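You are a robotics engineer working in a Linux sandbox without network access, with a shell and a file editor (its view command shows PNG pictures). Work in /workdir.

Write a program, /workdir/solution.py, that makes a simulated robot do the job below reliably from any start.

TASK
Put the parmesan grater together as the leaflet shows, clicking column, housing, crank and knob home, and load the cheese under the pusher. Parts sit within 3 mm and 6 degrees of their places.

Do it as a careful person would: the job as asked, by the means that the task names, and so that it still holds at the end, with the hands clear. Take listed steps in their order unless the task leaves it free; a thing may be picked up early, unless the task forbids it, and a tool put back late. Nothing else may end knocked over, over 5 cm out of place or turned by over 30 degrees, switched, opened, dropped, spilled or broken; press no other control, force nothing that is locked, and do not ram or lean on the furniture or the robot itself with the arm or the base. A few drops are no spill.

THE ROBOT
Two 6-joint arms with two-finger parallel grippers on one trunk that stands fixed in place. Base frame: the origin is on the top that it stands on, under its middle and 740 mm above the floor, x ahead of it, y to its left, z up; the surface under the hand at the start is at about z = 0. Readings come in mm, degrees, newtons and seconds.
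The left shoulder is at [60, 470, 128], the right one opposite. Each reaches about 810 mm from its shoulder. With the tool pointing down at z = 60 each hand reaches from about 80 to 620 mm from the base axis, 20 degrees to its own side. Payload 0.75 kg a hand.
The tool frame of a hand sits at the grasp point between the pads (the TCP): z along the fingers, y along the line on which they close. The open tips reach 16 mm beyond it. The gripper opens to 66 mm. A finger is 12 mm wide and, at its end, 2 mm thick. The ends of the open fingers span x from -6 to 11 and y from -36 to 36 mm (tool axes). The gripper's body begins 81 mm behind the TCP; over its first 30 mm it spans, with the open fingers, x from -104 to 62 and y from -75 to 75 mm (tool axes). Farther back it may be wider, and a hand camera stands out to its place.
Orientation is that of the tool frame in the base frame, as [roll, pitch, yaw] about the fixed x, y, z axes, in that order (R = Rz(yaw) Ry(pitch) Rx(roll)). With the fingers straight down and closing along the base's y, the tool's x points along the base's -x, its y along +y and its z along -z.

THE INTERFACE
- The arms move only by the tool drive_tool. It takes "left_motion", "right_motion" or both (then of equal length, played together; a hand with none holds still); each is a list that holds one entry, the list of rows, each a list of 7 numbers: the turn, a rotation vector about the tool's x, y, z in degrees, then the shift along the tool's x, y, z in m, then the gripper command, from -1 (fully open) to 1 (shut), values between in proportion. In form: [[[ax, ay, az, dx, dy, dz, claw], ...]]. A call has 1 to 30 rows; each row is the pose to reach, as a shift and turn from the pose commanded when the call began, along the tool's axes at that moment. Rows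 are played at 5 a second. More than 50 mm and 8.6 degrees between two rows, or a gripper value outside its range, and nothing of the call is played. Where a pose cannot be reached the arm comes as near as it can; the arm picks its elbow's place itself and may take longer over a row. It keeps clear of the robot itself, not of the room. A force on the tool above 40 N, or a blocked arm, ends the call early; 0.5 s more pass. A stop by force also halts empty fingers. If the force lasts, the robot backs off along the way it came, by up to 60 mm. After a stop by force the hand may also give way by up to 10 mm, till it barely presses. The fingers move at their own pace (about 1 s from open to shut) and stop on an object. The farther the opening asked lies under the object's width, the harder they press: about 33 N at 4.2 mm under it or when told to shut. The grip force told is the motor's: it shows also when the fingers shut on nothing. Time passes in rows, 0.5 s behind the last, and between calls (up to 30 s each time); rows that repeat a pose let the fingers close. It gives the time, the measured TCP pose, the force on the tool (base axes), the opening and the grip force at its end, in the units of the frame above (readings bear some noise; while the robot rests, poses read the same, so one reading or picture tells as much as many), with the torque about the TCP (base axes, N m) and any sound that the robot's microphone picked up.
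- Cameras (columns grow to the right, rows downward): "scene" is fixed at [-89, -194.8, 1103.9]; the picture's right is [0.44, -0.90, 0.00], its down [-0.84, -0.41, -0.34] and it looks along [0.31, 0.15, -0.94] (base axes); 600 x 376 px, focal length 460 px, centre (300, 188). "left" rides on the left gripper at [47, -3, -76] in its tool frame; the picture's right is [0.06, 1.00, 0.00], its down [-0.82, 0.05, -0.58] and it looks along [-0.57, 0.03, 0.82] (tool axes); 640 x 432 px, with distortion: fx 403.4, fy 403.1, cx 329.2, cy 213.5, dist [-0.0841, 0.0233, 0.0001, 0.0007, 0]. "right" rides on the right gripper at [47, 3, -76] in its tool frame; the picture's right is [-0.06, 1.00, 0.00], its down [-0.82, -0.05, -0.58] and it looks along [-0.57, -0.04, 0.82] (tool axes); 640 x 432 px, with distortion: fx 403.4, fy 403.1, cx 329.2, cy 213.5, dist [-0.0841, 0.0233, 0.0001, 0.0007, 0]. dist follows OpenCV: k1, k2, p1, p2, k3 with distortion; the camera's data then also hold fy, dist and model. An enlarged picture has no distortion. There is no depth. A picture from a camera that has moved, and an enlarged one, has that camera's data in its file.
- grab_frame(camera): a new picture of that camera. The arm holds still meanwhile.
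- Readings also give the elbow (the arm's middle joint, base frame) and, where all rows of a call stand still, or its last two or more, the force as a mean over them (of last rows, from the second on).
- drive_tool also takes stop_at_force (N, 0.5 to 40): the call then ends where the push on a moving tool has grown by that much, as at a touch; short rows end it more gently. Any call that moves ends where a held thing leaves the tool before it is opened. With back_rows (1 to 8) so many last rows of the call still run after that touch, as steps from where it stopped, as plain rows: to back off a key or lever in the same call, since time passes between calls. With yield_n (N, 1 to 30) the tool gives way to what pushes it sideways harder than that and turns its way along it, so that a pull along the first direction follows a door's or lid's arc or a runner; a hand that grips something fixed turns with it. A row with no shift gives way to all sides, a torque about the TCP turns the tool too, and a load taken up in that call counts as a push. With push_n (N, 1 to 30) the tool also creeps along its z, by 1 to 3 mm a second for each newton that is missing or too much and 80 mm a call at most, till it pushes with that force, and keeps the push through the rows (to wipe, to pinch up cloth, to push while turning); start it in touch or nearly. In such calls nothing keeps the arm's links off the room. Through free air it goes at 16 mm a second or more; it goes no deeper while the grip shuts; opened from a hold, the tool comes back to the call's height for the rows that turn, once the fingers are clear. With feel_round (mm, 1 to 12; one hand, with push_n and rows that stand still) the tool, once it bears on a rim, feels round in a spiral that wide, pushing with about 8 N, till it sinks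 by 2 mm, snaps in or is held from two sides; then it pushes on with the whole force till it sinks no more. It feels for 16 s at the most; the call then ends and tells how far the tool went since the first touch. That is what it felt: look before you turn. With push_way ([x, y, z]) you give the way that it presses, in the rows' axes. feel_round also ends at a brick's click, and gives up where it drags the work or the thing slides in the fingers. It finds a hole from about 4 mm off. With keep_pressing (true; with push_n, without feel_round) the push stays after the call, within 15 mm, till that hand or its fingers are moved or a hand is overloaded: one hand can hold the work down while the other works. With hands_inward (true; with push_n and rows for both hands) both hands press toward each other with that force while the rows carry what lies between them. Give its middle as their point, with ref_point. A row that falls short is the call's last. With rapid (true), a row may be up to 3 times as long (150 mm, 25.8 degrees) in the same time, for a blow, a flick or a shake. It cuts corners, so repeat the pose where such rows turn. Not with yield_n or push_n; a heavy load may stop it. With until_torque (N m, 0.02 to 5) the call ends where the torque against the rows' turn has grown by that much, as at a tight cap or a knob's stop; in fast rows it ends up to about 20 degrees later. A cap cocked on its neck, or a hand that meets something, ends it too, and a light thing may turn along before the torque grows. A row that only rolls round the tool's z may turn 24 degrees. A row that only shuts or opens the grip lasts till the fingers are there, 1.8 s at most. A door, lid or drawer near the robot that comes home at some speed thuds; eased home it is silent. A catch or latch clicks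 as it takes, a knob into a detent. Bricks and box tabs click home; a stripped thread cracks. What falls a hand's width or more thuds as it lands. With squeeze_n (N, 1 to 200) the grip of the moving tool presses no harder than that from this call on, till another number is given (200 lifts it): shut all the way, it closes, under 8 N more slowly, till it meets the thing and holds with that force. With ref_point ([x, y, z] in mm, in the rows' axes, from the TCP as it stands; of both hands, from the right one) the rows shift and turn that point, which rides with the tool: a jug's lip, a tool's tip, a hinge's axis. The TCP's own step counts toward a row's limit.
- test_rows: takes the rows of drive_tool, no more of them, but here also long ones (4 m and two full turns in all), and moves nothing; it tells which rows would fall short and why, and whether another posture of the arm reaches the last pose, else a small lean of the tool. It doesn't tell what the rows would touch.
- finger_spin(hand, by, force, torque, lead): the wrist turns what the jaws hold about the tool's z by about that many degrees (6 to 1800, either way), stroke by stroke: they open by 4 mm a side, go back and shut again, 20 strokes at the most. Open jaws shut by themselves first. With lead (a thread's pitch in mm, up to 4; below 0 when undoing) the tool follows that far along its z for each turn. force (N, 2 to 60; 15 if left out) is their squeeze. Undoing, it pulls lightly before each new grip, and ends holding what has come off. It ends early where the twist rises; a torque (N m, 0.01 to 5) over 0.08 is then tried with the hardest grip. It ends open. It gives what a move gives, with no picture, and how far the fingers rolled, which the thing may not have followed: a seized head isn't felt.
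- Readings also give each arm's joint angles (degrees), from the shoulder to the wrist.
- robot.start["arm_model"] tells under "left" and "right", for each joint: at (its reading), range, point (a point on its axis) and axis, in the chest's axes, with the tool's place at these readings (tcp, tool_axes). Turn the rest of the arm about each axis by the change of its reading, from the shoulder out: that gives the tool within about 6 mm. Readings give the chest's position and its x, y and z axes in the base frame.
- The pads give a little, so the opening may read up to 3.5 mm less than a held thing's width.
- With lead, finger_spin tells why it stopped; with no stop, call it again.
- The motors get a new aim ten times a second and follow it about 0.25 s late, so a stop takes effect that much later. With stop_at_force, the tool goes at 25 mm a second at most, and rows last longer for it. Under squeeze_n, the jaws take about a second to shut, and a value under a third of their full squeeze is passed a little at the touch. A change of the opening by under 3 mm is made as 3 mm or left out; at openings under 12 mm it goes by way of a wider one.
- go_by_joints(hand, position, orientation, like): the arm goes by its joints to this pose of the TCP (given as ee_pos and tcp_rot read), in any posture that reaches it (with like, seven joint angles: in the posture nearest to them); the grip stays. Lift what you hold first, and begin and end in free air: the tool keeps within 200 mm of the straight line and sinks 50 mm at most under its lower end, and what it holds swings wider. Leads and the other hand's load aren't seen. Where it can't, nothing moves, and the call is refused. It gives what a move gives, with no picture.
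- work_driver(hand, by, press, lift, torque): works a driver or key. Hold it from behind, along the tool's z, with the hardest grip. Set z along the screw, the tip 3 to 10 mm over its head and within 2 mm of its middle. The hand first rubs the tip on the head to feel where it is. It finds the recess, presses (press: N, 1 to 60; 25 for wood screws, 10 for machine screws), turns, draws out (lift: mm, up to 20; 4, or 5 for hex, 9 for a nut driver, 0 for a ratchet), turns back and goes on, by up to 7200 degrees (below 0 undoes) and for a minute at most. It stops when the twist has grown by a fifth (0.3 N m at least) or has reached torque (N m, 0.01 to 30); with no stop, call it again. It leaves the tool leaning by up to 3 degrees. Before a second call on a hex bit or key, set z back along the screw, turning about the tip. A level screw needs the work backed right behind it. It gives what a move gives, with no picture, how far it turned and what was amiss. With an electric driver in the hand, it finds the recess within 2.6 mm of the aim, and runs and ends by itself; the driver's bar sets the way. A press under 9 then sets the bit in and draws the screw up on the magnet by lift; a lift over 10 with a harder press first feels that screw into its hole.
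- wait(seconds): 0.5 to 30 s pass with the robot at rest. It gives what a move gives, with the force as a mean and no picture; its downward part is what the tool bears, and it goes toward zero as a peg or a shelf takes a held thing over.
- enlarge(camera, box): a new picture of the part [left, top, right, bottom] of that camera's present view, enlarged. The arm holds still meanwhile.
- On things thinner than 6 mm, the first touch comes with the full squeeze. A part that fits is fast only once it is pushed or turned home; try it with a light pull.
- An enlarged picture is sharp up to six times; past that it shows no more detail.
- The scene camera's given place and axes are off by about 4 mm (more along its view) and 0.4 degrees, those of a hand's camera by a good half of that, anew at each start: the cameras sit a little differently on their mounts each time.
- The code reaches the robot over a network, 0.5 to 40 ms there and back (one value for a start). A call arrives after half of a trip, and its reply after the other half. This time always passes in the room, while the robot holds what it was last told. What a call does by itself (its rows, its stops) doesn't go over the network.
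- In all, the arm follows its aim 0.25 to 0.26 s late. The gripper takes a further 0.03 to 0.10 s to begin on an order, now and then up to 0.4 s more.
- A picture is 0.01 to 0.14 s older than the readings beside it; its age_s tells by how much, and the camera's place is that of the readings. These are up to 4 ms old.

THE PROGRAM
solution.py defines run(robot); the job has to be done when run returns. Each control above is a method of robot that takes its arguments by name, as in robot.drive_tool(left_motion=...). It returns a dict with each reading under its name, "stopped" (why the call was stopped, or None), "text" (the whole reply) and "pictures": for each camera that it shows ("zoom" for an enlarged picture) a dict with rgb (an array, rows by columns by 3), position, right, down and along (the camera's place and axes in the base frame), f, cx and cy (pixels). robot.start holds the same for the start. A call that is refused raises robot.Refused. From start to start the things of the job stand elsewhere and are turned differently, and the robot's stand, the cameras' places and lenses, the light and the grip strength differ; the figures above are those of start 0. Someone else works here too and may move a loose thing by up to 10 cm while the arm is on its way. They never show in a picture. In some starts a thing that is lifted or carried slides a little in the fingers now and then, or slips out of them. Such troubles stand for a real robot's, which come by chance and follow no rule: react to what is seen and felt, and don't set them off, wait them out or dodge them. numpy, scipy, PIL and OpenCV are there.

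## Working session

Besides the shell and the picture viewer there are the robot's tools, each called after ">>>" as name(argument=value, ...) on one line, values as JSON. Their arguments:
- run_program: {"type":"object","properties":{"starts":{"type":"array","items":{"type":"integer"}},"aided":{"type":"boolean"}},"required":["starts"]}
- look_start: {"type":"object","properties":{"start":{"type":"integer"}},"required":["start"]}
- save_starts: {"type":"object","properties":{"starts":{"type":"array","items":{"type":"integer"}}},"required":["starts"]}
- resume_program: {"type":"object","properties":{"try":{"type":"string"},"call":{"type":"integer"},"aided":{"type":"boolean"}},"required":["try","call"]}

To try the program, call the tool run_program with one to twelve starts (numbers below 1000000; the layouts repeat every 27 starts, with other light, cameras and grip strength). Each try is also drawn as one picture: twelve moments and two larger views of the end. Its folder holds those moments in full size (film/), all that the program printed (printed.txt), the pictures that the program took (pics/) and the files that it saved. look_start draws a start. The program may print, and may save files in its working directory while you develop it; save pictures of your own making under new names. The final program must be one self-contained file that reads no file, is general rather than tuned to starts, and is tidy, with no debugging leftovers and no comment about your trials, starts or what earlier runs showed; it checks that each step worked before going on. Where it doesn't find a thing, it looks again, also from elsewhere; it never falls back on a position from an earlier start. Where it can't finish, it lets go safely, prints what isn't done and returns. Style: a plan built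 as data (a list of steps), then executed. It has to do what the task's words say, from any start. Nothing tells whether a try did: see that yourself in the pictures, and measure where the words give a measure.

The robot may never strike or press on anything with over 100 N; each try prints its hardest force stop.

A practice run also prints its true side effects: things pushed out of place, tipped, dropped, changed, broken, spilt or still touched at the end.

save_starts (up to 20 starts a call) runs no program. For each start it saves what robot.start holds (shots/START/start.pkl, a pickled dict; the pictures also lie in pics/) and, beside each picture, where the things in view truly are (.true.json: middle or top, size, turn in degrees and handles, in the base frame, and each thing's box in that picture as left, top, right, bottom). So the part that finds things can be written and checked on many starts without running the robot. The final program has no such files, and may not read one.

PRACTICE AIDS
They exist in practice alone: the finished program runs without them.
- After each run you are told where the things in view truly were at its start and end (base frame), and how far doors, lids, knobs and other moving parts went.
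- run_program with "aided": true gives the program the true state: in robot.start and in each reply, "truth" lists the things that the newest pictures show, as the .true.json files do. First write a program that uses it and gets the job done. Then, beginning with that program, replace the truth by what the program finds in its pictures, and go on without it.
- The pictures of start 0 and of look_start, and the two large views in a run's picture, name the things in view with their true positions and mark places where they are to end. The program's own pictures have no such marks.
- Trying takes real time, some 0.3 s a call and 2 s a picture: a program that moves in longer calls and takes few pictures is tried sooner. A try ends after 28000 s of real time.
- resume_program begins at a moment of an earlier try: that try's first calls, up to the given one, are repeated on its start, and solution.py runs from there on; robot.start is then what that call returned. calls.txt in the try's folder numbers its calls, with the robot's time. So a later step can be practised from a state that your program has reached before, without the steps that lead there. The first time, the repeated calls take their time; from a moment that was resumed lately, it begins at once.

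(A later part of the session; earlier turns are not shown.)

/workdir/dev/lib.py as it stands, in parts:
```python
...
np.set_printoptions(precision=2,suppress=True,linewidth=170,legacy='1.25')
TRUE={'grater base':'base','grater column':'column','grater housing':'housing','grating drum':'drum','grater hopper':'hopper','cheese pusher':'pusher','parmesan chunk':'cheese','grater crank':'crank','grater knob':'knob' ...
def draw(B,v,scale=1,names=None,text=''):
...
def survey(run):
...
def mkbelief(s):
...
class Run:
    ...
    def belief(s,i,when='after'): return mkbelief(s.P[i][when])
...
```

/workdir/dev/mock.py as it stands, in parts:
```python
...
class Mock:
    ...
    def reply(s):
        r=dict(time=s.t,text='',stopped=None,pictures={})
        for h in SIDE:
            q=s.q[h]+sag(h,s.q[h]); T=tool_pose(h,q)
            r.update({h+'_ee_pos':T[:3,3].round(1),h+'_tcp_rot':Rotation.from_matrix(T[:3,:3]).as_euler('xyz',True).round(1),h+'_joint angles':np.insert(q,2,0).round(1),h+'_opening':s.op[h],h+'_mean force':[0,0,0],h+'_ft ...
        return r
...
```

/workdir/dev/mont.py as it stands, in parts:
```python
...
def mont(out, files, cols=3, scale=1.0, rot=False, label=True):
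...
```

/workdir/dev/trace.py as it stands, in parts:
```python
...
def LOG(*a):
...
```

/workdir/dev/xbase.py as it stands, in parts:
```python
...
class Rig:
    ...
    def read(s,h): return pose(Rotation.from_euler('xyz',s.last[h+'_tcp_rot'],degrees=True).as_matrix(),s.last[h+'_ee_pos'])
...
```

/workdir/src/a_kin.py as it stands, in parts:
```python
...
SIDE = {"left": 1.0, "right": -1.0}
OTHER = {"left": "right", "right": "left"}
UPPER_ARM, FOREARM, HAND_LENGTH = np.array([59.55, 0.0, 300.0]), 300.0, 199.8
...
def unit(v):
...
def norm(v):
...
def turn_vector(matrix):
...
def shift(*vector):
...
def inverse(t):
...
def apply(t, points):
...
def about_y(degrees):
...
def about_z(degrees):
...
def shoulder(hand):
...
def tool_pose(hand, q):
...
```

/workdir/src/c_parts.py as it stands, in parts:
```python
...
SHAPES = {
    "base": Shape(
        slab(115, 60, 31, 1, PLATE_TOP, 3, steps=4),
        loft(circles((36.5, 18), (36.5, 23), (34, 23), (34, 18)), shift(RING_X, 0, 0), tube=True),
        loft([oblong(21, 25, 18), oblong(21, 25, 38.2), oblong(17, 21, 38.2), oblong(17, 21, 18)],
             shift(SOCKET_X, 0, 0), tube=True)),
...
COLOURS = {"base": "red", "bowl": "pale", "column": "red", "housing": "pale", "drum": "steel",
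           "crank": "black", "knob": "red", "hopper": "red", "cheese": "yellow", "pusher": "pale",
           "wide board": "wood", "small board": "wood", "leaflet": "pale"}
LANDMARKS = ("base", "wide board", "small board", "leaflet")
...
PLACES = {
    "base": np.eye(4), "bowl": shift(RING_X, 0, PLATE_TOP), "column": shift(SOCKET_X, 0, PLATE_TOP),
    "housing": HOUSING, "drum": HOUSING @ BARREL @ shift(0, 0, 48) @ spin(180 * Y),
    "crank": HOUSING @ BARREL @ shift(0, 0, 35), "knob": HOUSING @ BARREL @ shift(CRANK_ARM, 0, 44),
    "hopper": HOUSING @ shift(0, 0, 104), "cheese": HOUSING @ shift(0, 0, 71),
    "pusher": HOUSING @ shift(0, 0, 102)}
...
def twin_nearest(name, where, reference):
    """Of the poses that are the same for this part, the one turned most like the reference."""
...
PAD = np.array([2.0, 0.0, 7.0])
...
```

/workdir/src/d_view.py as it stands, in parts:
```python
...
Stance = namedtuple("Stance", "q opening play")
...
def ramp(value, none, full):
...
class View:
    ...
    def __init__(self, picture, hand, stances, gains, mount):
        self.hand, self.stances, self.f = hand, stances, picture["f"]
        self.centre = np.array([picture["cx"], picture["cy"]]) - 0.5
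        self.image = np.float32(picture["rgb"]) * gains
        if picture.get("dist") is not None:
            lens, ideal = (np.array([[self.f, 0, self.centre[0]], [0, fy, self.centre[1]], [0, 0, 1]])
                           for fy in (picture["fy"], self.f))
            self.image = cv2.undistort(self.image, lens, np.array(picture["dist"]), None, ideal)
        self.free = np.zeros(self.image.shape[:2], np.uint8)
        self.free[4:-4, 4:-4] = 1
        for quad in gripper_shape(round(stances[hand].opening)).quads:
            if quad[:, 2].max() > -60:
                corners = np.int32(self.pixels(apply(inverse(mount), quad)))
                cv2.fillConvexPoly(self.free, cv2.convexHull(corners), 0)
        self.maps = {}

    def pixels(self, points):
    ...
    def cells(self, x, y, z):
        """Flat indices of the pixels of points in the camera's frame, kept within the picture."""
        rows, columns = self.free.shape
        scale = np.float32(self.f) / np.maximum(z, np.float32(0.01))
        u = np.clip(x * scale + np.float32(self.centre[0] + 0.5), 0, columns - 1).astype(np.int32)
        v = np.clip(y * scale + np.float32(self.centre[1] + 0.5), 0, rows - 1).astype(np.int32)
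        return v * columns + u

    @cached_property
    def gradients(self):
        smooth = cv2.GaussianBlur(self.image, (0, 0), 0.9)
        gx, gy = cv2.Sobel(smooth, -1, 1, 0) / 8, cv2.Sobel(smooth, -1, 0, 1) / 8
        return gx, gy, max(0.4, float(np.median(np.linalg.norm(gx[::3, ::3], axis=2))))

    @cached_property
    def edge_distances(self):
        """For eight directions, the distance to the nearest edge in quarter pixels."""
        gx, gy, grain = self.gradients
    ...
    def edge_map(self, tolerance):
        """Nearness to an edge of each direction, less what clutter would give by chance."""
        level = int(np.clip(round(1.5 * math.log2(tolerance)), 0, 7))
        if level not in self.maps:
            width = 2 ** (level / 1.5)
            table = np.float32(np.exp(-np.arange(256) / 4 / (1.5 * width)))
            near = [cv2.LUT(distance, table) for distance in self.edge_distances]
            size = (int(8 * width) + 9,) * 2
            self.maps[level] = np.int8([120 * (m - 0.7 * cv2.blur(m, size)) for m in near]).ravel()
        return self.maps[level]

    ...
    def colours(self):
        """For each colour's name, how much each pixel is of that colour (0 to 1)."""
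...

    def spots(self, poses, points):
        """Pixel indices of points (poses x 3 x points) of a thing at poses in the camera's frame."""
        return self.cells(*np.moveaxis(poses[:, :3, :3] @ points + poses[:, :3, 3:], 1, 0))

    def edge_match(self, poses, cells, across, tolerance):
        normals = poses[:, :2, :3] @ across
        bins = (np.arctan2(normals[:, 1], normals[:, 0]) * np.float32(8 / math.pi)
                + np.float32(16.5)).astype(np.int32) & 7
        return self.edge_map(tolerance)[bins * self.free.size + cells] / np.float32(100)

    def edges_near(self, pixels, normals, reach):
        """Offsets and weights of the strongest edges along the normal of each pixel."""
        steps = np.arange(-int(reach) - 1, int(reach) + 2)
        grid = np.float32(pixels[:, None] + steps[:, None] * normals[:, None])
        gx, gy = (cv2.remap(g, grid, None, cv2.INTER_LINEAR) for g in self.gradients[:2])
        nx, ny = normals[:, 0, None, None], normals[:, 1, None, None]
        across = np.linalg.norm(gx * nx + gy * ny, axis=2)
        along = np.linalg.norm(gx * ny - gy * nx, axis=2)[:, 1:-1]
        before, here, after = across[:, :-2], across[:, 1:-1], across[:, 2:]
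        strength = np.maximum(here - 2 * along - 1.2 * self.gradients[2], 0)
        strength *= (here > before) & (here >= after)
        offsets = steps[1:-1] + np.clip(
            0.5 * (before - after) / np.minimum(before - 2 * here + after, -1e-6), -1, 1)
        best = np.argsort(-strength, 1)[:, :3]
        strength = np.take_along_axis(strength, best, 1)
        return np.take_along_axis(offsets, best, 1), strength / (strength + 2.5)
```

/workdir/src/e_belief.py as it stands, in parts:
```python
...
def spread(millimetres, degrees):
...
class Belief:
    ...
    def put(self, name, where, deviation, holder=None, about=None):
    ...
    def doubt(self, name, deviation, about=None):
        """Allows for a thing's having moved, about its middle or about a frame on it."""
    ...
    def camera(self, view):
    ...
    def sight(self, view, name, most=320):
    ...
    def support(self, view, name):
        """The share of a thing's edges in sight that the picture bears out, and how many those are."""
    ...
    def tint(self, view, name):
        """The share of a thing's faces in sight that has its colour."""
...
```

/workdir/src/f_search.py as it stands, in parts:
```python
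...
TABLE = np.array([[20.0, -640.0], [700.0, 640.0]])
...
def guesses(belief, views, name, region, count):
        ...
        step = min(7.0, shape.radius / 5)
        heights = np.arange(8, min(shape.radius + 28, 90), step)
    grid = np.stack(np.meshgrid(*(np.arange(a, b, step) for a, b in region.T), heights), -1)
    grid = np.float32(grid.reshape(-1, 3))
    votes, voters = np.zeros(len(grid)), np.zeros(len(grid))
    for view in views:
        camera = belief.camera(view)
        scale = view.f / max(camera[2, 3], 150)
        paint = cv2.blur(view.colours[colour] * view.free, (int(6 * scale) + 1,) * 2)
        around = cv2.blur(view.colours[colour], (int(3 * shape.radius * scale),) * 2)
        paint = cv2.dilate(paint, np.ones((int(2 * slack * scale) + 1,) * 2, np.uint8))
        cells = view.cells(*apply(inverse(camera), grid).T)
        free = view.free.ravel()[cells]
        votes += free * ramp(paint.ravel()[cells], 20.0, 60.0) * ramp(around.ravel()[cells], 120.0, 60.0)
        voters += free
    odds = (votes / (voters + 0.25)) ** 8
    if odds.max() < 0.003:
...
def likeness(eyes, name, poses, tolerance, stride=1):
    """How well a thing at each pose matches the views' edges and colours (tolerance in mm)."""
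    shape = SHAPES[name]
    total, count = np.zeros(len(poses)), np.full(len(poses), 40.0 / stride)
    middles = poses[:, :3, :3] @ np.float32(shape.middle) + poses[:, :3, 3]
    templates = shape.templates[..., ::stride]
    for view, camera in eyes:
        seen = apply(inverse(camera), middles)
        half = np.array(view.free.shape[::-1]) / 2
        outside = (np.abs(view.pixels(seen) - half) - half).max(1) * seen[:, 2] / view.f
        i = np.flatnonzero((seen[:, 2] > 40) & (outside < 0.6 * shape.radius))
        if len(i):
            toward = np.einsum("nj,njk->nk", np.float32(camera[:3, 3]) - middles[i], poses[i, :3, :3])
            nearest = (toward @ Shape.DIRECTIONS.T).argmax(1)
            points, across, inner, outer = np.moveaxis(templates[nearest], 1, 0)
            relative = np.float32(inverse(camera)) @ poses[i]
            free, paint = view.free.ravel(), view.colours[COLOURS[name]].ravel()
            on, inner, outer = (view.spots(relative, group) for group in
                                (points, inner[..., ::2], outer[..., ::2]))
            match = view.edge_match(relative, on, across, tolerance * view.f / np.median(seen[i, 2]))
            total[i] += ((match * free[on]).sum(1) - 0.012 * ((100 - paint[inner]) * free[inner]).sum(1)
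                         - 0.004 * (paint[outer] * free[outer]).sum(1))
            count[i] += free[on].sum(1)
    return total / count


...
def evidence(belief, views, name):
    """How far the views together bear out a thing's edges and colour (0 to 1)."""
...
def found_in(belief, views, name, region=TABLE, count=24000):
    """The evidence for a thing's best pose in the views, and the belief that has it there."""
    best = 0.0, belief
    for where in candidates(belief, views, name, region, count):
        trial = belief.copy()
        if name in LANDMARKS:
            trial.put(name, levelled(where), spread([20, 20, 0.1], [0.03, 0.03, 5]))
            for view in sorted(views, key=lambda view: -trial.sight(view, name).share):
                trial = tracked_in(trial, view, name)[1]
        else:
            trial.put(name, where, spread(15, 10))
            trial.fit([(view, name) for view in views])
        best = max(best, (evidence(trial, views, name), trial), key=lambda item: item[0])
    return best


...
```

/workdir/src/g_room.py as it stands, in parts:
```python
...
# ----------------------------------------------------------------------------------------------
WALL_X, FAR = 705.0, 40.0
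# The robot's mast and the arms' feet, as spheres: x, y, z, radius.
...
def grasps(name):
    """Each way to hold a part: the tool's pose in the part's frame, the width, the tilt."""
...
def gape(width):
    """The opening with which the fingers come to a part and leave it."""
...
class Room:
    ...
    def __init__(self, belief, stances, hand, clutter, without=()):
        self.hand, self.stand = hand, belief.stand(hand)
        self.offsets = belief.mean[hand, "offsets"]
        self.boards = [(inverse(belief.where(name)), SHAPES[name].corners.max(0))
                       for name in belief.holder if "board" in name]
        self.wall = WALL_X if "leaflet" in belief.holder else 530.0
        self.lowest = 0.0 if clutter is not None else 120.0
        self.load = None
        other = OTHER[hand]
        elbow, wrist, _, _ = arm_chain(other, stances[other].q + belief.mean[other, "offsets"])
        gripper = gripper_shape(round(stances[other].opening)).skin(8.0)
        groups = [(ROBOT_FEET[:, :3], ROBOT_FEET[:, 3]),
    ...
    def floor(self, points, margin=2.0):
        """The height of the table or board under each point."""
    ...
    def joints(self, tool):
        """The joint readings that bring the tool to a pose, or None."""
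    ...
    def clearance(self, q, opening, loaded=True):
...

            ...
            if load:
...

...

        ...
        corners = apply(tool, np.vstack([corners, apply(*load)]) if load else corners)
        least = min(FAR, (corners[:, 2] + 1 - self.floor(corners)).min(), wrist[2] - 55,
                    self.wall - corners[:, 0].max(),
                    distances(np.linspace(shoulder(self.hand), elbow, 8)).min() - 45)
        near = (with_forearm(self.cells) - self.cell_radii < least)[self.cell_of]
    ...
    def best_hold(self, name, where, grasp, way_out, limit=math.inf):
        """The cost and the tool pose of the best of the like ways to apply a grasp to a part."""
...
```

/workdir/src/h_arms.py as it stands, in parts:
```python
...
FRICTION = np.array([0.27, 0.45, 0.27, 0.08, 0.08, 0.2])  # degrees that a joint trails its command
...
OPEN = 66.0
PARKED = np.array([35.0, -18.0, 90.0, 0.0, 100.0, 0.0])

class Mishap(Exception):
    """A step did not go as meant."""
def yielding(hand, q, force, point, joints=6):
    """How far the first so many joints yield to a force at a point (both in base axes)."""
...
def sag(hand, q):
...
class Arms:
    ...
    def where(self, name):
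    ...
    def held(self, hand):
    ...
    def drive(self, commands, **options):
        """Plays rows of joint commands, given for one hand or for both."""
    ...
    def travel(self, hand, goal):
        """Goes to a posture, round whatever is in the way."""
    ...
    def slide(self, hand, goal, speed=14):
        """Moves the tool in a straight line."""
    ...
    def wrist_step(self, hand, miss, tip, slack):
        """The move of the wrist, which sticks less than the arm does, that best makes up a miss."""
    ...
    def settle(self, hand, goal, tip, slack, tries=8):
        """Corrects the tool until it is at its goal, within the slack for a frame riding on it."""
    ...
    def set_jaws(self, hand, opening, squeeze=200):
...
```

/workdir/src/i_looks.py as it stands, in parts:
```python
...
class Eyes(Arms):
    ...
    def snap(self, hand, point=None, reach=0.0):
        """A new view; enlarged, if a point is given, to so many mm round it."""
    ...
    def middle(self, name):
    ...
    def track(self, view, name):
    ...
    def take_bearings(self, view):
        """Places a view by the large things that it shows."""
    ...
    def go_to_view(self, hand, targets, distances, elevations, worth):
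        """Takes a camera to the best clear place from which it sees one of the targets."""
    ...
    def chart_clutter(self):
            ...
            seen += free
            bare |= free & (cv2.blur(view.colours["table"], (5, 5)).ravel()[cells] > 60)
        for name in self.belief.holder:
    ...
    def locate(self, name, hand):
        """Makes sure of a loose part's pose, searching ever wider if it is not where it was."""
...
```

```bash
cd /workdir && tail -3 runs/011_start3/printed.txt; cat /sys/fs/cgroup/memory.events /sys/fs/cgroup/memory.max /sys/fs/cgroup/memory.peak 2>/dev/null; cat > /tmp/a.py <<'EOF'
from lib import *
R=Run('011_start14')
for l in R.log[-8:]:
    if 'time' in l['r']: print(l['r']['right_joint angles'],l['r']['right_elbow'],l['r']['right_ee_pos'])
print(R.log[-1]['r']['text'][:300])
for r in ('011_start7','011_start18','011_start23','011_start26'):
    Q=np.array([l['r']['right_joint angles'] for l in Run(r).log if 'time' in l['r']]); print(Q.min(0),Q.max(0))
F=sorted(glob.glob(R.dir+'/film/*')); print(F[-4:]); mont('pics/m.png',F[-2:],2,1)
EOF
rm -f pics/m.png; PYTHONPATH=dev python /tmp/a.py
```

```text
Traceback (most recent call last):
  File "/tmp/a.py", line 1, in <module>
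    from lib import *
  File "/workdir/dev/lib.py", line 4, in <module>
    for f in sorted(glob.glob('/workdir/src/*.py')): exec(compile(open(f).read(),f,'exec'))
                                                     ~~~~^^^^^^^^^^^^^^^^^^^^^^^^^^^^^^^^^^
  File "/workdir/src/a_kin.py", line 7, in <module>
    import cv2
ModuleNotFoundError: No module named 'cv2'
```

View /workdir/pics/m.png

```text
The path /workdir/pics/m.png does not exist. Please provide a valid path.
```

```bash
cd /workdir && cp /tmp/a.py dev/a.py && python dev/a.py; free -m; dmesg 2>/dev/null | tail -3
```

```text
[78.4, -10.1, 0.0, 95.8, -24.3, 71.0, -142.8] [60.9, -463.9, 434.1] [212.9, -110.3, 289.9]
[74.2, -4.0, 0.0, 106.8, -64.9, 86.9, -107.6] [70.1, -433.0, 431.1] [321.6, -209.0, 280.0]
[72.2, -3.9, 0.0, 102.6, -58.1, 58.0, -93.0] [72.1, -433.0, 431.1] [327.4, -107.8, 281.1]
[80.7, -21.6, 0.0, 108.0, -31.4, 76.1, -130.8] [51.0, -523.9, 429.0] [208.5, -187.9, 285.7]
time: 68.7
left_ee_pos: [289.3, 311.2, 326.4]
left_tcp_rot: [-179.9, 7.9, 145.2]
left_ft_force: [-1.2, 1.5, -2.0]
left_torque: [-0.05, -0.05, -0.1]
left_opening: 65.9
left_gripper_force: 0.1
left_joint angles: [34.7, -17.6, 0.0, 89.7, 0.1, 100.1, -0.2]
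left_elbow: [31.9, 489.0, 432.1]
right_ee_pos: 
[  -3.7  -18.5    0.    47.2  -54.    52.6 -153.8] [ 74.9  33.3   0.  127.5  24.7 114.9  86.4]
[   6.9  -31.7    0.    59.2  -54.1   38.5 -152.2] [ 79.7  27.    0.  125.4  36.5 112.3 159.4]
[   0.3  -19.     0.    48.9  -59.9   46.7 -160.8] [ 81.5  33.5   0.  104.5  29.  113.7  94.2]
[ -12.7  -23.2    0.    68.8  -43.4   42.1 -150.3] [ 77.9  22.2   0.  126.2  47.  112.2 157.2]
['/workdir/runs/011_start14/film/08_51s.png', '/workdir/runs/011_start14/film/09_57s.png', '/workdir/runs/011_start14/film/10_64s.png', '/workdir/runs/011_start14/film/11_69s.png']
               total        used        free      shared  buff/cache   available
Mem:            3984         394        3314          13         494        3589
Swap:              0           0           0
```

View /workdir/pics/m.png

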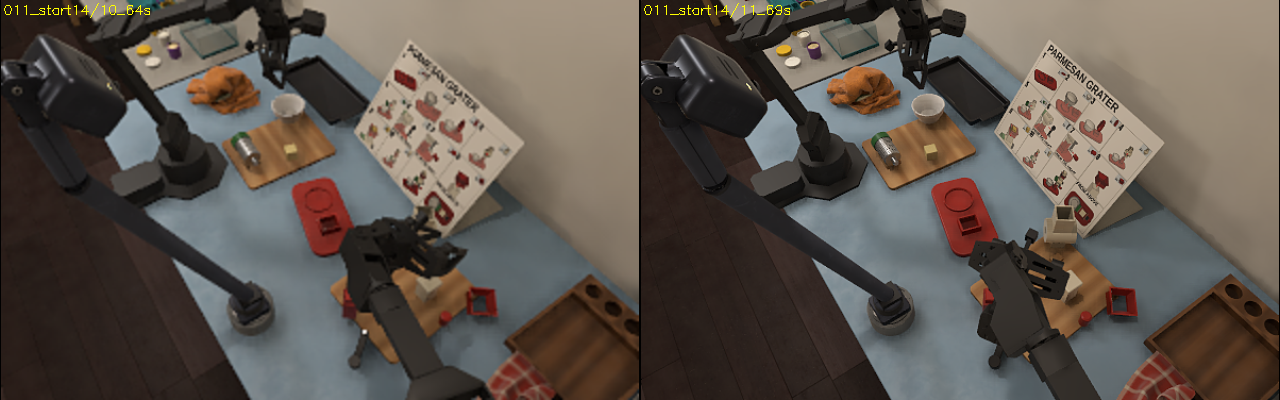

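```bash
cd /workdir && cat > dev/ed.py <<'EOF'
def ed(f,*pairs):
    import glob
    f=glob.glob(f'/workdir/src/{f}_*.py')[0] if len(f)==1 else f
    s=open(f).read()
    for a,b in zip(pairs[::2],pairs[1::2]):
        if isinstance(a,tuple):
            assert s.count(a[0])==1,(f,a[0],s.count(a[0])); i=s.index(a[0]); j=s.index(a[1],i+len(a[0])) if a[1] else len(s); s=s[:i]+b+s[j:]
        else:
            assert s.count(a)==1,(f,a,s.count(a)); s=s.replace(a,b)
    open(f,'w').write(s)
EOF
cd dev && python - <<'EOF'
from ed import ed
ed('d','''        self.image = np.float32(picture["rgb"]) * gains
''','''        self.image, self.gains = np.ascontiguousarray(picture["rgb"], np.uint8), gains
''','''        self.maps = {}
''','',
('''    @cached_property
    def gradients''','    def spots('),'''    @lru_cache(maxsize=14)
    def gradients(self):
        """The colour gradients in 64ths, and the size of those that the grain alone makes."""
        smooth = cv2.GaussianBlur(np.float32(self.image), (0, 0), 0.9)
        gx, gy = (np.int16(8 * cv2.Sobel(smooth, -1, *way)) for way in ((1, 0), (0, 1)))
        return gx, gy, max(0.4, float(np.median(np.linalg.norm(gx[::3, ::3], axis=2))) / 64)

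    @lru_cache(maxsize=14)
    def edge_distances(self):
        """For eight directions, the distance to the nearest edge in quarter pixels."""
        gx, gy, grain = self.gradients()
        edge = np.nonzero(cv2.Canny(gx, gy, 64 * (0.7 + 1.3 * grain), 64 * (1.5 + 2 * grain),
                                    L2gradient=True))
        gx, gy = np.float32(gx[edge]), np.float32(gy[edge])
        angles = np.arctan2(2 * (gx * gy).sum(1), (gx * gx - gy * gy).sum(1))
        blank, result = np.ones_like(self.free), []
        for direction in np.arange(8) * math.pi / 4:
            blank[edge] = np.cos(angles - direction) < 0.75
            distance = np.minimum(cv2.distanceTransform(blank, cv2.DIST_L2, 3), 64)
            result.append(cv2.convertScaleAbs(distance, alpha=4))
        return result

    @lru_cache(maxsize=14)
    def edge_map(self, level):
        """Nearness to an edge of each direction, less what clutter would give by chance."""
        width = 2 ** (level / 1.5)
        table = np.uint8(120 * np.exp(-np.arange(256) / 4 / (1.5 * width)))
        near = [cv2.LUT(distance, table) for distance in self.edge_distances()]
        size = (int(8 * width) + 9,) * 2
        return np.ravel([cv2.addWeighted(m, 1, cv2.blur(m, size), -0.7, 0, dtype=cv2.CV_8S)
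                         for m in near])

    @lru_cache(maxsize=50)
    def colour(self, name):
        """How much each pixel is of a colour, from 0 to 100."""
        r, g, b = cv2.split(cv2.GaussianBlur(self.image * self.gains, (0, 0), 1.0) + 4)
        red, blue, light = np.log(r / g), np.log(b / g), np.maximum(np.maximum(r, g), b)
        table = ramp(blue - red, 0.04, 0.1) * ramp(blue, -0.06, -0.02) * ramp(light, 45, 60)
        if table.mean() > 0.02:
            light *= 150 / np.clip(np.percentile(light[table > 0][::16], 70), 100, 220)
        rules = {
            "table": lambda: table,
            "green": lambda: ramp(red, -0.1, -0.2) * ramp(blue, -0.1, -0.2),
            "red": lambda: ramp(red + blue, 0.1, 0.2) * ramp(red, 0.2, 0.3),
            "wood": lambda: ramp(red, 0.17, 0.24) * ramp(red + blue, 0.15, 0.05) * ramp(light, 95, 125),
            "yellow": lambda: (ramp(red + 0.6 * blue, -0.06, -0.11) * ramp(red, -0.1, 0)
                               * ramp(light, 70, 100)),
            "pale": lambda: ramp(red, 0.27, 0.2) * ramp(red, -0.06, -0.02) * ramp(light, 40, 60),
            "black": lambda: ramp(light, 85, 65) * ramp(red, 0.45, 0.3),
            "steel": lambda: ramp(red, 0.27, 0.2) * (1 - table)}
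        return np.uint8(100 * rules[name]())

''',
'''        return self.edge_map(tolerance)[bins''','''        level = int(np.clip(round(1.5 * math.log2(tolerance)), 0, 7))
        return self.edge_map(level)[bins''',
'''        gx, gy = (cv2.remap(g, grid, None, cv2.INTER_LINEAR) for g in self.gradients[:2])
''','''        gx, gy, grain = self.gradients()
        gx, gy = (cv2.remap(g, grid, None, cv2.INTER_LINEAR) / 64 for g in (gx, gy))
''','1.2 * self.gradients[2]','1.2 * grain')
import re,glob
for f in glob.glob('/workdir/src/*.py'):
    s=open(f).read(); s=s.replace('view.colours[COLOURS[name]]','view.colour(COLOURS[name])').replace('view.colours[colour]','view.colour(colour)').replace('view.colours["table"]','view.colour("table")'); open(f,'w').write(s)
ed('f','''        best = max(best, (evidence(trial, views, name), trial), key=lambda item: item[0])
''','''        if apply(trial.where(name), SHAPES[name].corners)[:, 2].min() > -6:
            best = max(best, (evidence(trial, views, name), trial), key=lambda item: item[0])
''','''    return total / count
''','''    sunk = -(poses[:, 2, :3] @ shape.corners.T).min(1) - poses[:, 2, 3]
    return total / count - 0.2 * ramp(sunk, 4, 16) * (name not in LANDMARKS)
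''')
ed('g','WALL_X, FAR = 705.0, 40.0','BACK_WALL, SIDE_WALL, FAR = 705.0, -600.0, 40.0','self.wall = WALL_X','self.wall = BACK_WALL',
'''        least = min(FAR, (corners[:, 2] + 1 - self.floor(corners)).min(), wrist[2] - 55,
                    self.wall - corners[:, 0].max(),
''','''        heel = shoulder(self.hand) + about_z(-SIDE[self.hand] * q[0]) @ about_y(q[1]) @ (UPPER_ARM * Z)
        least = min(FAR, (corners[:, 2] + 1 - self.floor(corners)).min(), wrist[2] - 55,
                    self.wall - corners[:, 0].max(), min(corners[:, 1].min(), heel[1] - 35) - SIDE_WALL,
''')
ed('h','PARKED = np.array([35.0, -18.0, 90.0,','PARKED = np.array([25.0, -15.0, 90.0,')
EOF
cat > /workdir/src/j_work.py <<'EOF'


# ----------------------------------------------------------------------------------------------
# Taking parts and fitting them
# ----------------------------------------------------------------------------------------------
# A step of the leaflet: the part, the hand for it, the part that it goes on, how far it goes in
# (mm), whether it clicks, the height (mm) above its place at which it is let go, and the squeeze.
Step = namedtuple("Step", "part hand mate depth clicks drop squeeze", defaults=(False, 0.0, 200))
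Hold = namedtuple("Hold", "cost hand tool width")
ON_PADS = shift(PAD)
RESTS = {"bowl": [Z], "drum": [X], "knob": [Z], "cheese": [Z], "crank": [Z, Y, -Y],
         "hopper": [Z], "pusher": [Z], "column": [Z, X, Y], "housing": [Z, X, -X]}


class Worker(Eyes):
    """Takes each part, turns it if need be, and fits it."""

    def seat(self, step):
        """The pose in which a part is to be let go, reckoned from the part that it goes on."""
        nominal = self.where("base") @ PLACES[step.mate]
        mate = twin_nearest(step.mate, self.where(step.mate), nominal)
        return mate @ inverse(PLACES[step.mate]) @ PLACES[step.part] @ shift(0, 0, step.drop)

    def fitting_hold(self, step, grasp, room):
        seat = self.seat(step)
        cost, tool = room.best_hold(step.part, seat, grasp, (step.depth + 25) * seat[:3, 2])
        return Hold(cost + 0.5 * (grasp[2] / 45) ** 2, step.hand, tool, grasp[1])

    def holds(self, name, where, rooms, choice):
        """For each chosen grasp, the best hold on a loose part that any of the hands can get."""
        return {i: min((Hold(*room.best_hold(name, where, grasps(name)[i], 40 * Z)[:1], hand,
                             room.best_hold(name, where, grasps(name)[i], 40 * Z)[1], grasps(name)[i][1])
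                        for hand, room in rooms.items()), key=lambda hold: hold.cost) for i in choice}

    def first_hold(self, step):
        """The hold with which to take a part so that it can be fitted at once, if there is one."""
        name, hand = step.part, step.hand
        here, there = self.room(hand), self.room(hand, without=[name])
        best = Hold(math.inf, hand, None, None)
        for grasp in grasps(name):
            last = self.fitting_hold(step, grasp, there).cost
            if last < best.cost:
                cost, tool = here.best_hold(name, self.where(name), grasp, 40 * Z, best.cost - last)
                if cost + last < best.cost:
                    best = Hold(cost + last, hand, tool, grasp[1])
        return best

    def take(self, name, hold, squeeze):
        """Grips a loose part, looking on the way that it still is where it was, and lifts it."""
        hand, grasp = hold.hand, inverse(self.where(name)) @ hold.tool
        self.jaws[hand] = gape(hold.width)
        self.travel(hand, self.room(hand).joints(hold.tool @ shift(0, 0, -45)))
        for back in (22, 0):
            self.confirm(hand, name)
            goal = self.where(name) @ grasp @ shift(0, 0, -back)
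            self.slide(hand, goal, 10)
            self.settle(hand, goal, ON_PADS, spread([1.2, 1.0, 4 if back else 1.5], 1.5))
        self.confirm(hand, name)
        self.set_jaws(hand, 0.0, squeeze)
        if abs(self.stances[hand].opening - hold.width + 1.5) > 5:
            self.set_jaws(hand, gape(hold.width))
            self.slide(hand, self.where(hand) @ shift(0, 0, -45))
            raise Mishap(f"the fingers did not close on the {name} as meant")
        self.belief.put(name, inverse(self.where(hand)) @ self.where(name), np.zeros(6), hand)
        self.slide(hand, shift(40 * Z) @ self.where(hand), 10)
        self.check_grip(hand)

    def confirm(self, hand, name):
        view = self.snap(hand)
        self.take_bearings(view)
        self.belief.doubt(name, spread(0.5, 0.5))
        if self.track(view, name) is False:
            self.slide(hand, self.where(hand) @ shift(0, 0, -20))
            raise Mishap(f"the {name} is no longer where it was")

    def check_grip(self, hand):
        """Measures how the held part sits in the fingers, and returns the view taken for it."""
        name, view = self.held(hand), self.snap(hand)
        for slip in (spread([1.5, 1, 1.5], [1.5, 3, 1.5]), spread([6, 1, 6], [5, 15, 5])):
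            self.belief.doubt(name, slip, inverse(self.belief.mean[name]) @ ON_PADS)
            if self.track(view, name):
                return view
        raise Mishap(f"the {name} is not to be seen in the fingers")

    def post_watcher(self, step):
        """Brings the other hand's camera to where it sees the part go in from the side."""
        watcher = OTHER[step.hand]
        if self.held(watcher):
            return None
        mouth = apply(self.seat(step), step.depth * Z)
        own = (self.where(step.hand) @ self.belief.mean[step.hand, "mount"])[:3, 3] - mouth
        try:
            self.go_to_view(watcher, [mouth], (220, 320), (20, 45), lambda camera, q: norm(
                np.cross(unit(own), unit(camera[:3, 3] - mouth))))
        except Mishap:
            return None
        return watcher

    def watch(self, step, watcher):
        """Measures a held part against its mate."""
        views = [self.check_grip(step.hand)]
        if watcher:
            views.append(self.snap(watcher, apply(self.seat(step), (step.depth + 10) * Z), 75))
        seen = False
        for view in views:
            if view.hand == watcher:
                self.track(view, step.part)
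            seen |= self.track_grater(view)
        if not seen:
            raise Mishap(f"the {step.mate} is not where it was")

    def fitted(self):
        return [name for name in PLACES if name == "base" or self.belief.holder.get(name) == "base"]

    def track_grater(self, view):
        names = sorted(self.fitted(), key=lambda name: -self.belief.sight(view, name, 100).share)
        results = [self.track(view, name) for name in names]
        return results.count(True) > 0

    def line_up(self, step, twin, height, slack):
        tip = self.belief.mean[step.part]
        goal = self.seat(step) @ shift(0, 0, height) @ twin @ inverse(tip)
        self.slide(step.hand, goal, 8)
        self.settle(step.hand, goal, tip @ inverse(twin), slack)

    def press(self, step, twin):
        """Feeds a part along its axis, and pushes ever harder once it is held up."""
        hand, tip, seat = step.hand, self.belief.mean[step.part] @ inverse(twin), self.seat(step)
        axis, clicks, force, idle = seat[:3, 2], self.clicks, 0.0, None
        brace = OTHER[hand] if self.jaws[OTHER[hand]] == 0 else None
        braced = self.aim[brace] if brace else None
        height = (inverse(seat) @ self.where(hand) @ tip)[2, 3]
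        for _ in range(60):
            feed = 3.0
            here, ahead = (self.joints(hand, seat @ shift(0, 0, h) @ inverse(tip))
                           for h in (height, height - feed))
            push = yielding(hand, ahead, -force * axis, apply(tool_pose(hand, ahead), tip[:3, 3]))
            aims = {hand: ahead - sag(hand, ahead) + self.trim[hand] + push
                    + FRICTION * np.tanh((ahead - here) / 0.1)}
            if brace:
                aims[brace] = braced + yielding(brace, braced, force * axis,
                                                tool_pose(brace, braced)[:3, 3])
            self.drive({side: [(self.aim[side] + aim) / 2, aim, aim, aim] for side, aim in aims.items()})
            before, height = height, (inverse(seat) @ self.where(hand) @ tip)[2, 3]
            felt = float(axis @ self.reading[hand + "_mean force"])
            idle = felt if idle is None else min(idle, felt)
            miss = self.miss(hand, seat @ shift(0, 0, height) @ inverse(tip), tip)
            LOG("press", step.part, "h", height, "F", force, "felt", felt, miss, np.array(self.reading[hand + "_mean force"]), self.where(brace)[:3, 3] if brace else "")  # DEV
            if self.clicks > clicks and step.clicks:
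                return height
            if before - height < 0.3 * feed:
                force += 3.0
                if force > (30 if step.clicks and height < step.depth - 3 else 4):
                    return height
            elif felt - idle < 2.5:
                self.trim[hand] += 0.6 * self.wrist_step(hand, miss, tip, spread([0.4, 0.4, 3], 0.8))
            if height < (-12 if step.drop == 0 else 1.5):
                return height
        return height

    def let_go(self, hand, width):
        self.set_jaws(hand, gape(width))
        self.slide(hand, self.where(hand) @ shift(0, 0, -45), 10)

    def relax(self, hand):
        q = self.stances[hand].q
        self.drive({hand: np.linspace(self.aim[hand], q - sag(hand, q) + self.trim[hand], 4)[1:]})

    def fit(self, step):
        """Carries the held part to its place and puts it in."""
        name, hand = step.part, step.hand
        grasp = inverse(self.belief.mean[name]), self.stances[hand].opening, 0
        hold = self.fitting_hold(step, grasp, self.room(hand))
        LOG("fit", name, hold.cost, "opening", grasp[1], "pad", apply(grasp[0], PAD), "z", grasp[0][:3, 2], "y", grasp[0][:3, 1])  # DEV
        if hold.tool is None:
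            raise Mishap(f"the {name} cannot be fitted as it is held")
        seat = self.seat(step)
        twin = inverse(seat) @ hold.tool @ self.belief.mean[name]
        self.travel(hand, self.room(hand).joints(shift((step.depth + 25) * seat[:3, 2]) @ hold.tool))
        watcher = self.post_watcher(step)
        self.watch(step, watcher)
        self.line_up(step, twin, step.depth + 12, spread([1, 1, 3], 1.0))
        self.watch(step, watcher)
        self.line_up(step, twin, step.depth + 6, spread([0.4, 0.4, 2.5], 0.8))
        self.press(step, twin)
        if watcher:  # DEV
            self.snap(watcher, apply(self.seat(step), (step.depth + 10) * Z), 75)  # DEV
        self.relax(hand)
        if self.jaws[OTHER[hand]] == 0:
            self.relax(OTHER[hand])
        placed = shift(-step.drop * Z) @ inverse(self.where("base")) @ self.where(name)
        self.belief.put(name, placed, spread(1.5, 2), "base")
        if name != "drum":
            self.let_go(hand, grasp[1])
        self.track_grater(self.snap(hand))
        if watcher:
            self.track_grater(self.snap(watcher, self.middle(name), 90))
            self.travel(watcher, PARKED)
        for n in self.fitted()[1:]:  # DEV
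            rest = inverse(PLACES[n]) @ twin_nearest(n, self.belief.mean[n], PLACES[n])  # DEV
            LOG("placed", n, rest[:3, 3], turn_vector(rest))  # DEV


PLAN = [
    Step("bowl", "left", "base", 6),
    Step("column", "right", "base", 20, clicks=True),
    Step("housing", "right", "column", 16, clicks=True),
    Step("drum", "left", "housing", 82),
    Step("crank", "right", "drum", 13, clicks=True),
    Step("knob", "right", "crank", 18, clicks=True),
    Step("hopper", "right", "housing", 14),
    Step("cheese", "left", "housing", 27, drop=38, squeeze=5),
    Step("pusher", "right", "housing", 34),
]


def run(robot):
    worker = Worker(robot)
    worker.survey({"left": ["small board", "bowl", "drum", "cheese"],
                   "right": ["wide board", "leaflet", "housing", "hopper", "column", "pusher", "crank", "knob"]})
    for step in PLAN:
        worker.locate(step.part, step.hand)
        hold = worker.first_hold(step)
        LOG("hold", step.part, hold.cost, hold.tool[:3, 2])  # DEV
        worker.take(step.part, hold, step.squeeze)
        worker.fit(step)
        if step.part == "knob":
            worker.let_go("left", 52)
            worker.travel("left", PARKED)
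        if step.part != "drum":
            worker.travel(step.hand, PARKED)
EOF
cat > /workdir/dev/a.py <<'EOF'
from lib import *
def worker(R):
    w=Worker.__new__(Worker); w.belief=mkbelief(R.cell['belief']); w.clutter=R.cell['clutter']
    w.stances={h:Stance(PARKED,66,x[2]) for h,x in R.cell['stances'].items()}; return w
for st in (7,18,23,26):
    R=Run(f'011_start{st}'); w=worker(R); out=[]
    for step in PLAN:
        t=time.time(); h=w.first_hold(step)
        out.append('%s %.1f %s %.0fs'%(step.part,h.cost,h.tool[:3,2].round(1) if h.tool is not None else '',time.time()-t))
        w.belief.put(step.part,PLACES[step.part],spread(1,1),'base')
    print(st,len(w.clutter),'|'.join(out))
R=Run('011_start23'); V=[R.view(i) for i in range(22)]; B=R.belief(21)
for k in range(3):
    t=time.time(); e,B2=found_in(B,V,'leaflet',TABLE,6000); print(e,B2.where('leaflet')[:3,3],time.time()-t,[(round(B2.support(v,'leaflet')[0],2),round(B2.tint(v,'leaflet'),2)) for v in V if B2.support(v,'leaflet')[1]>.1])
EOF
cd /workdir && python dev/a.py
```

```text
7 1969 bowl 1.4 [ 0.2  0.  -1. ] 2s|column 1.3 [-0.5 -0.  -0.9] 1s|housing 6.6 [ 0. -0. -1.] 0s|drum 2.8 [ 0.  -0.3 -1. ] 1s|crank inf  0s|knob 2.4 [-0.6  0.6 -0.5] 1s|hopper 1.6 [-0. -0. -1.] 0s|cheese inf  1s|pusher 1.1 [-0.3 -0.  -1. ] 0s
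18 2304 bowl 1.4 [ 0.1 -0.1 -1. ] 2s|column 0.8 [-0. -0. -1.] 1s|housing inf  0s|drum 2.7 [-0.1 -0.5 -0.9] 1s|crank 4.8 [ 0.6 -0.2 -0.8] 0s|knob 2.5 [-0.  -0.9 -0.5] 1s|hopper 1.8 [-0.1  0.2 -1. ] 0s|cheese inf  1s|pusher 1.1 [ 0.2  0.1 -1. ] 0s
23 3843 bowl 1.4 [ 0.  -0.2 -1. ] 2s|column 0.9 [ 0. -0. -1.] 1s|housing inf  0s|drum 2.7 [ 0.1 -0.5 -0.9] 1s|crank 3.5 [-0.2 -0.1 -1. ] 1s|knob 2.5 [ 0.3 -0.7 -0.7] 1s|hopper 2.1 [ 0.2 -0.2 -1. ] 0s|cheese inf  1s|pusher 1.4 [ 0.5 -0.2 -0.9] 0s
26 1855 bowl 1.4 [ 0.2 -0.1 -1. ] 1s|column 1.3 [ 0.2 -0.5 -0.9] 1s|housing 0.7 [ 0.  0. -1.] 0s|drum 2.8 [-0.1 -0.5 -0.9] 1s|crank 2.9 [ 0.  0. -1.] 1s|knob 2.1 [-0.6 -0.3 -0.7] 2s|hopper 1.6 [-0. -0. -1.] 0s|cheese inf  1s|pusher 3.3 [-0.1  0.  -1. ] 0s
0.527543180566105 [612.31 119.13  -0.03] 8.341954231262207 [(0.89, 0.55), (0.58, 0.83), (0.57, 0.8), (0.68, 0.83), (0.53, 0.81), (0.74, 0.84)]
0.5685377066432211 [612.29  73.94  -0.03] 8.628167152404785 [(0.95, 0.76), (0.5, 0.7), (0.81, 0.8), (0.76, 0.8), (0.93, 0.77), (0.46, 0.69), (0.68, 0.77)]
0.6076253175097905 [615.36  70.68  -0.03] 7.061862945556641 [(0.97, 0.76), (0.89, 0.67), (0.53, 0.8), (0.99, 0.8), (0.41, 0.69), (0.5, 0.8), (0.69, 0.77)]
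```

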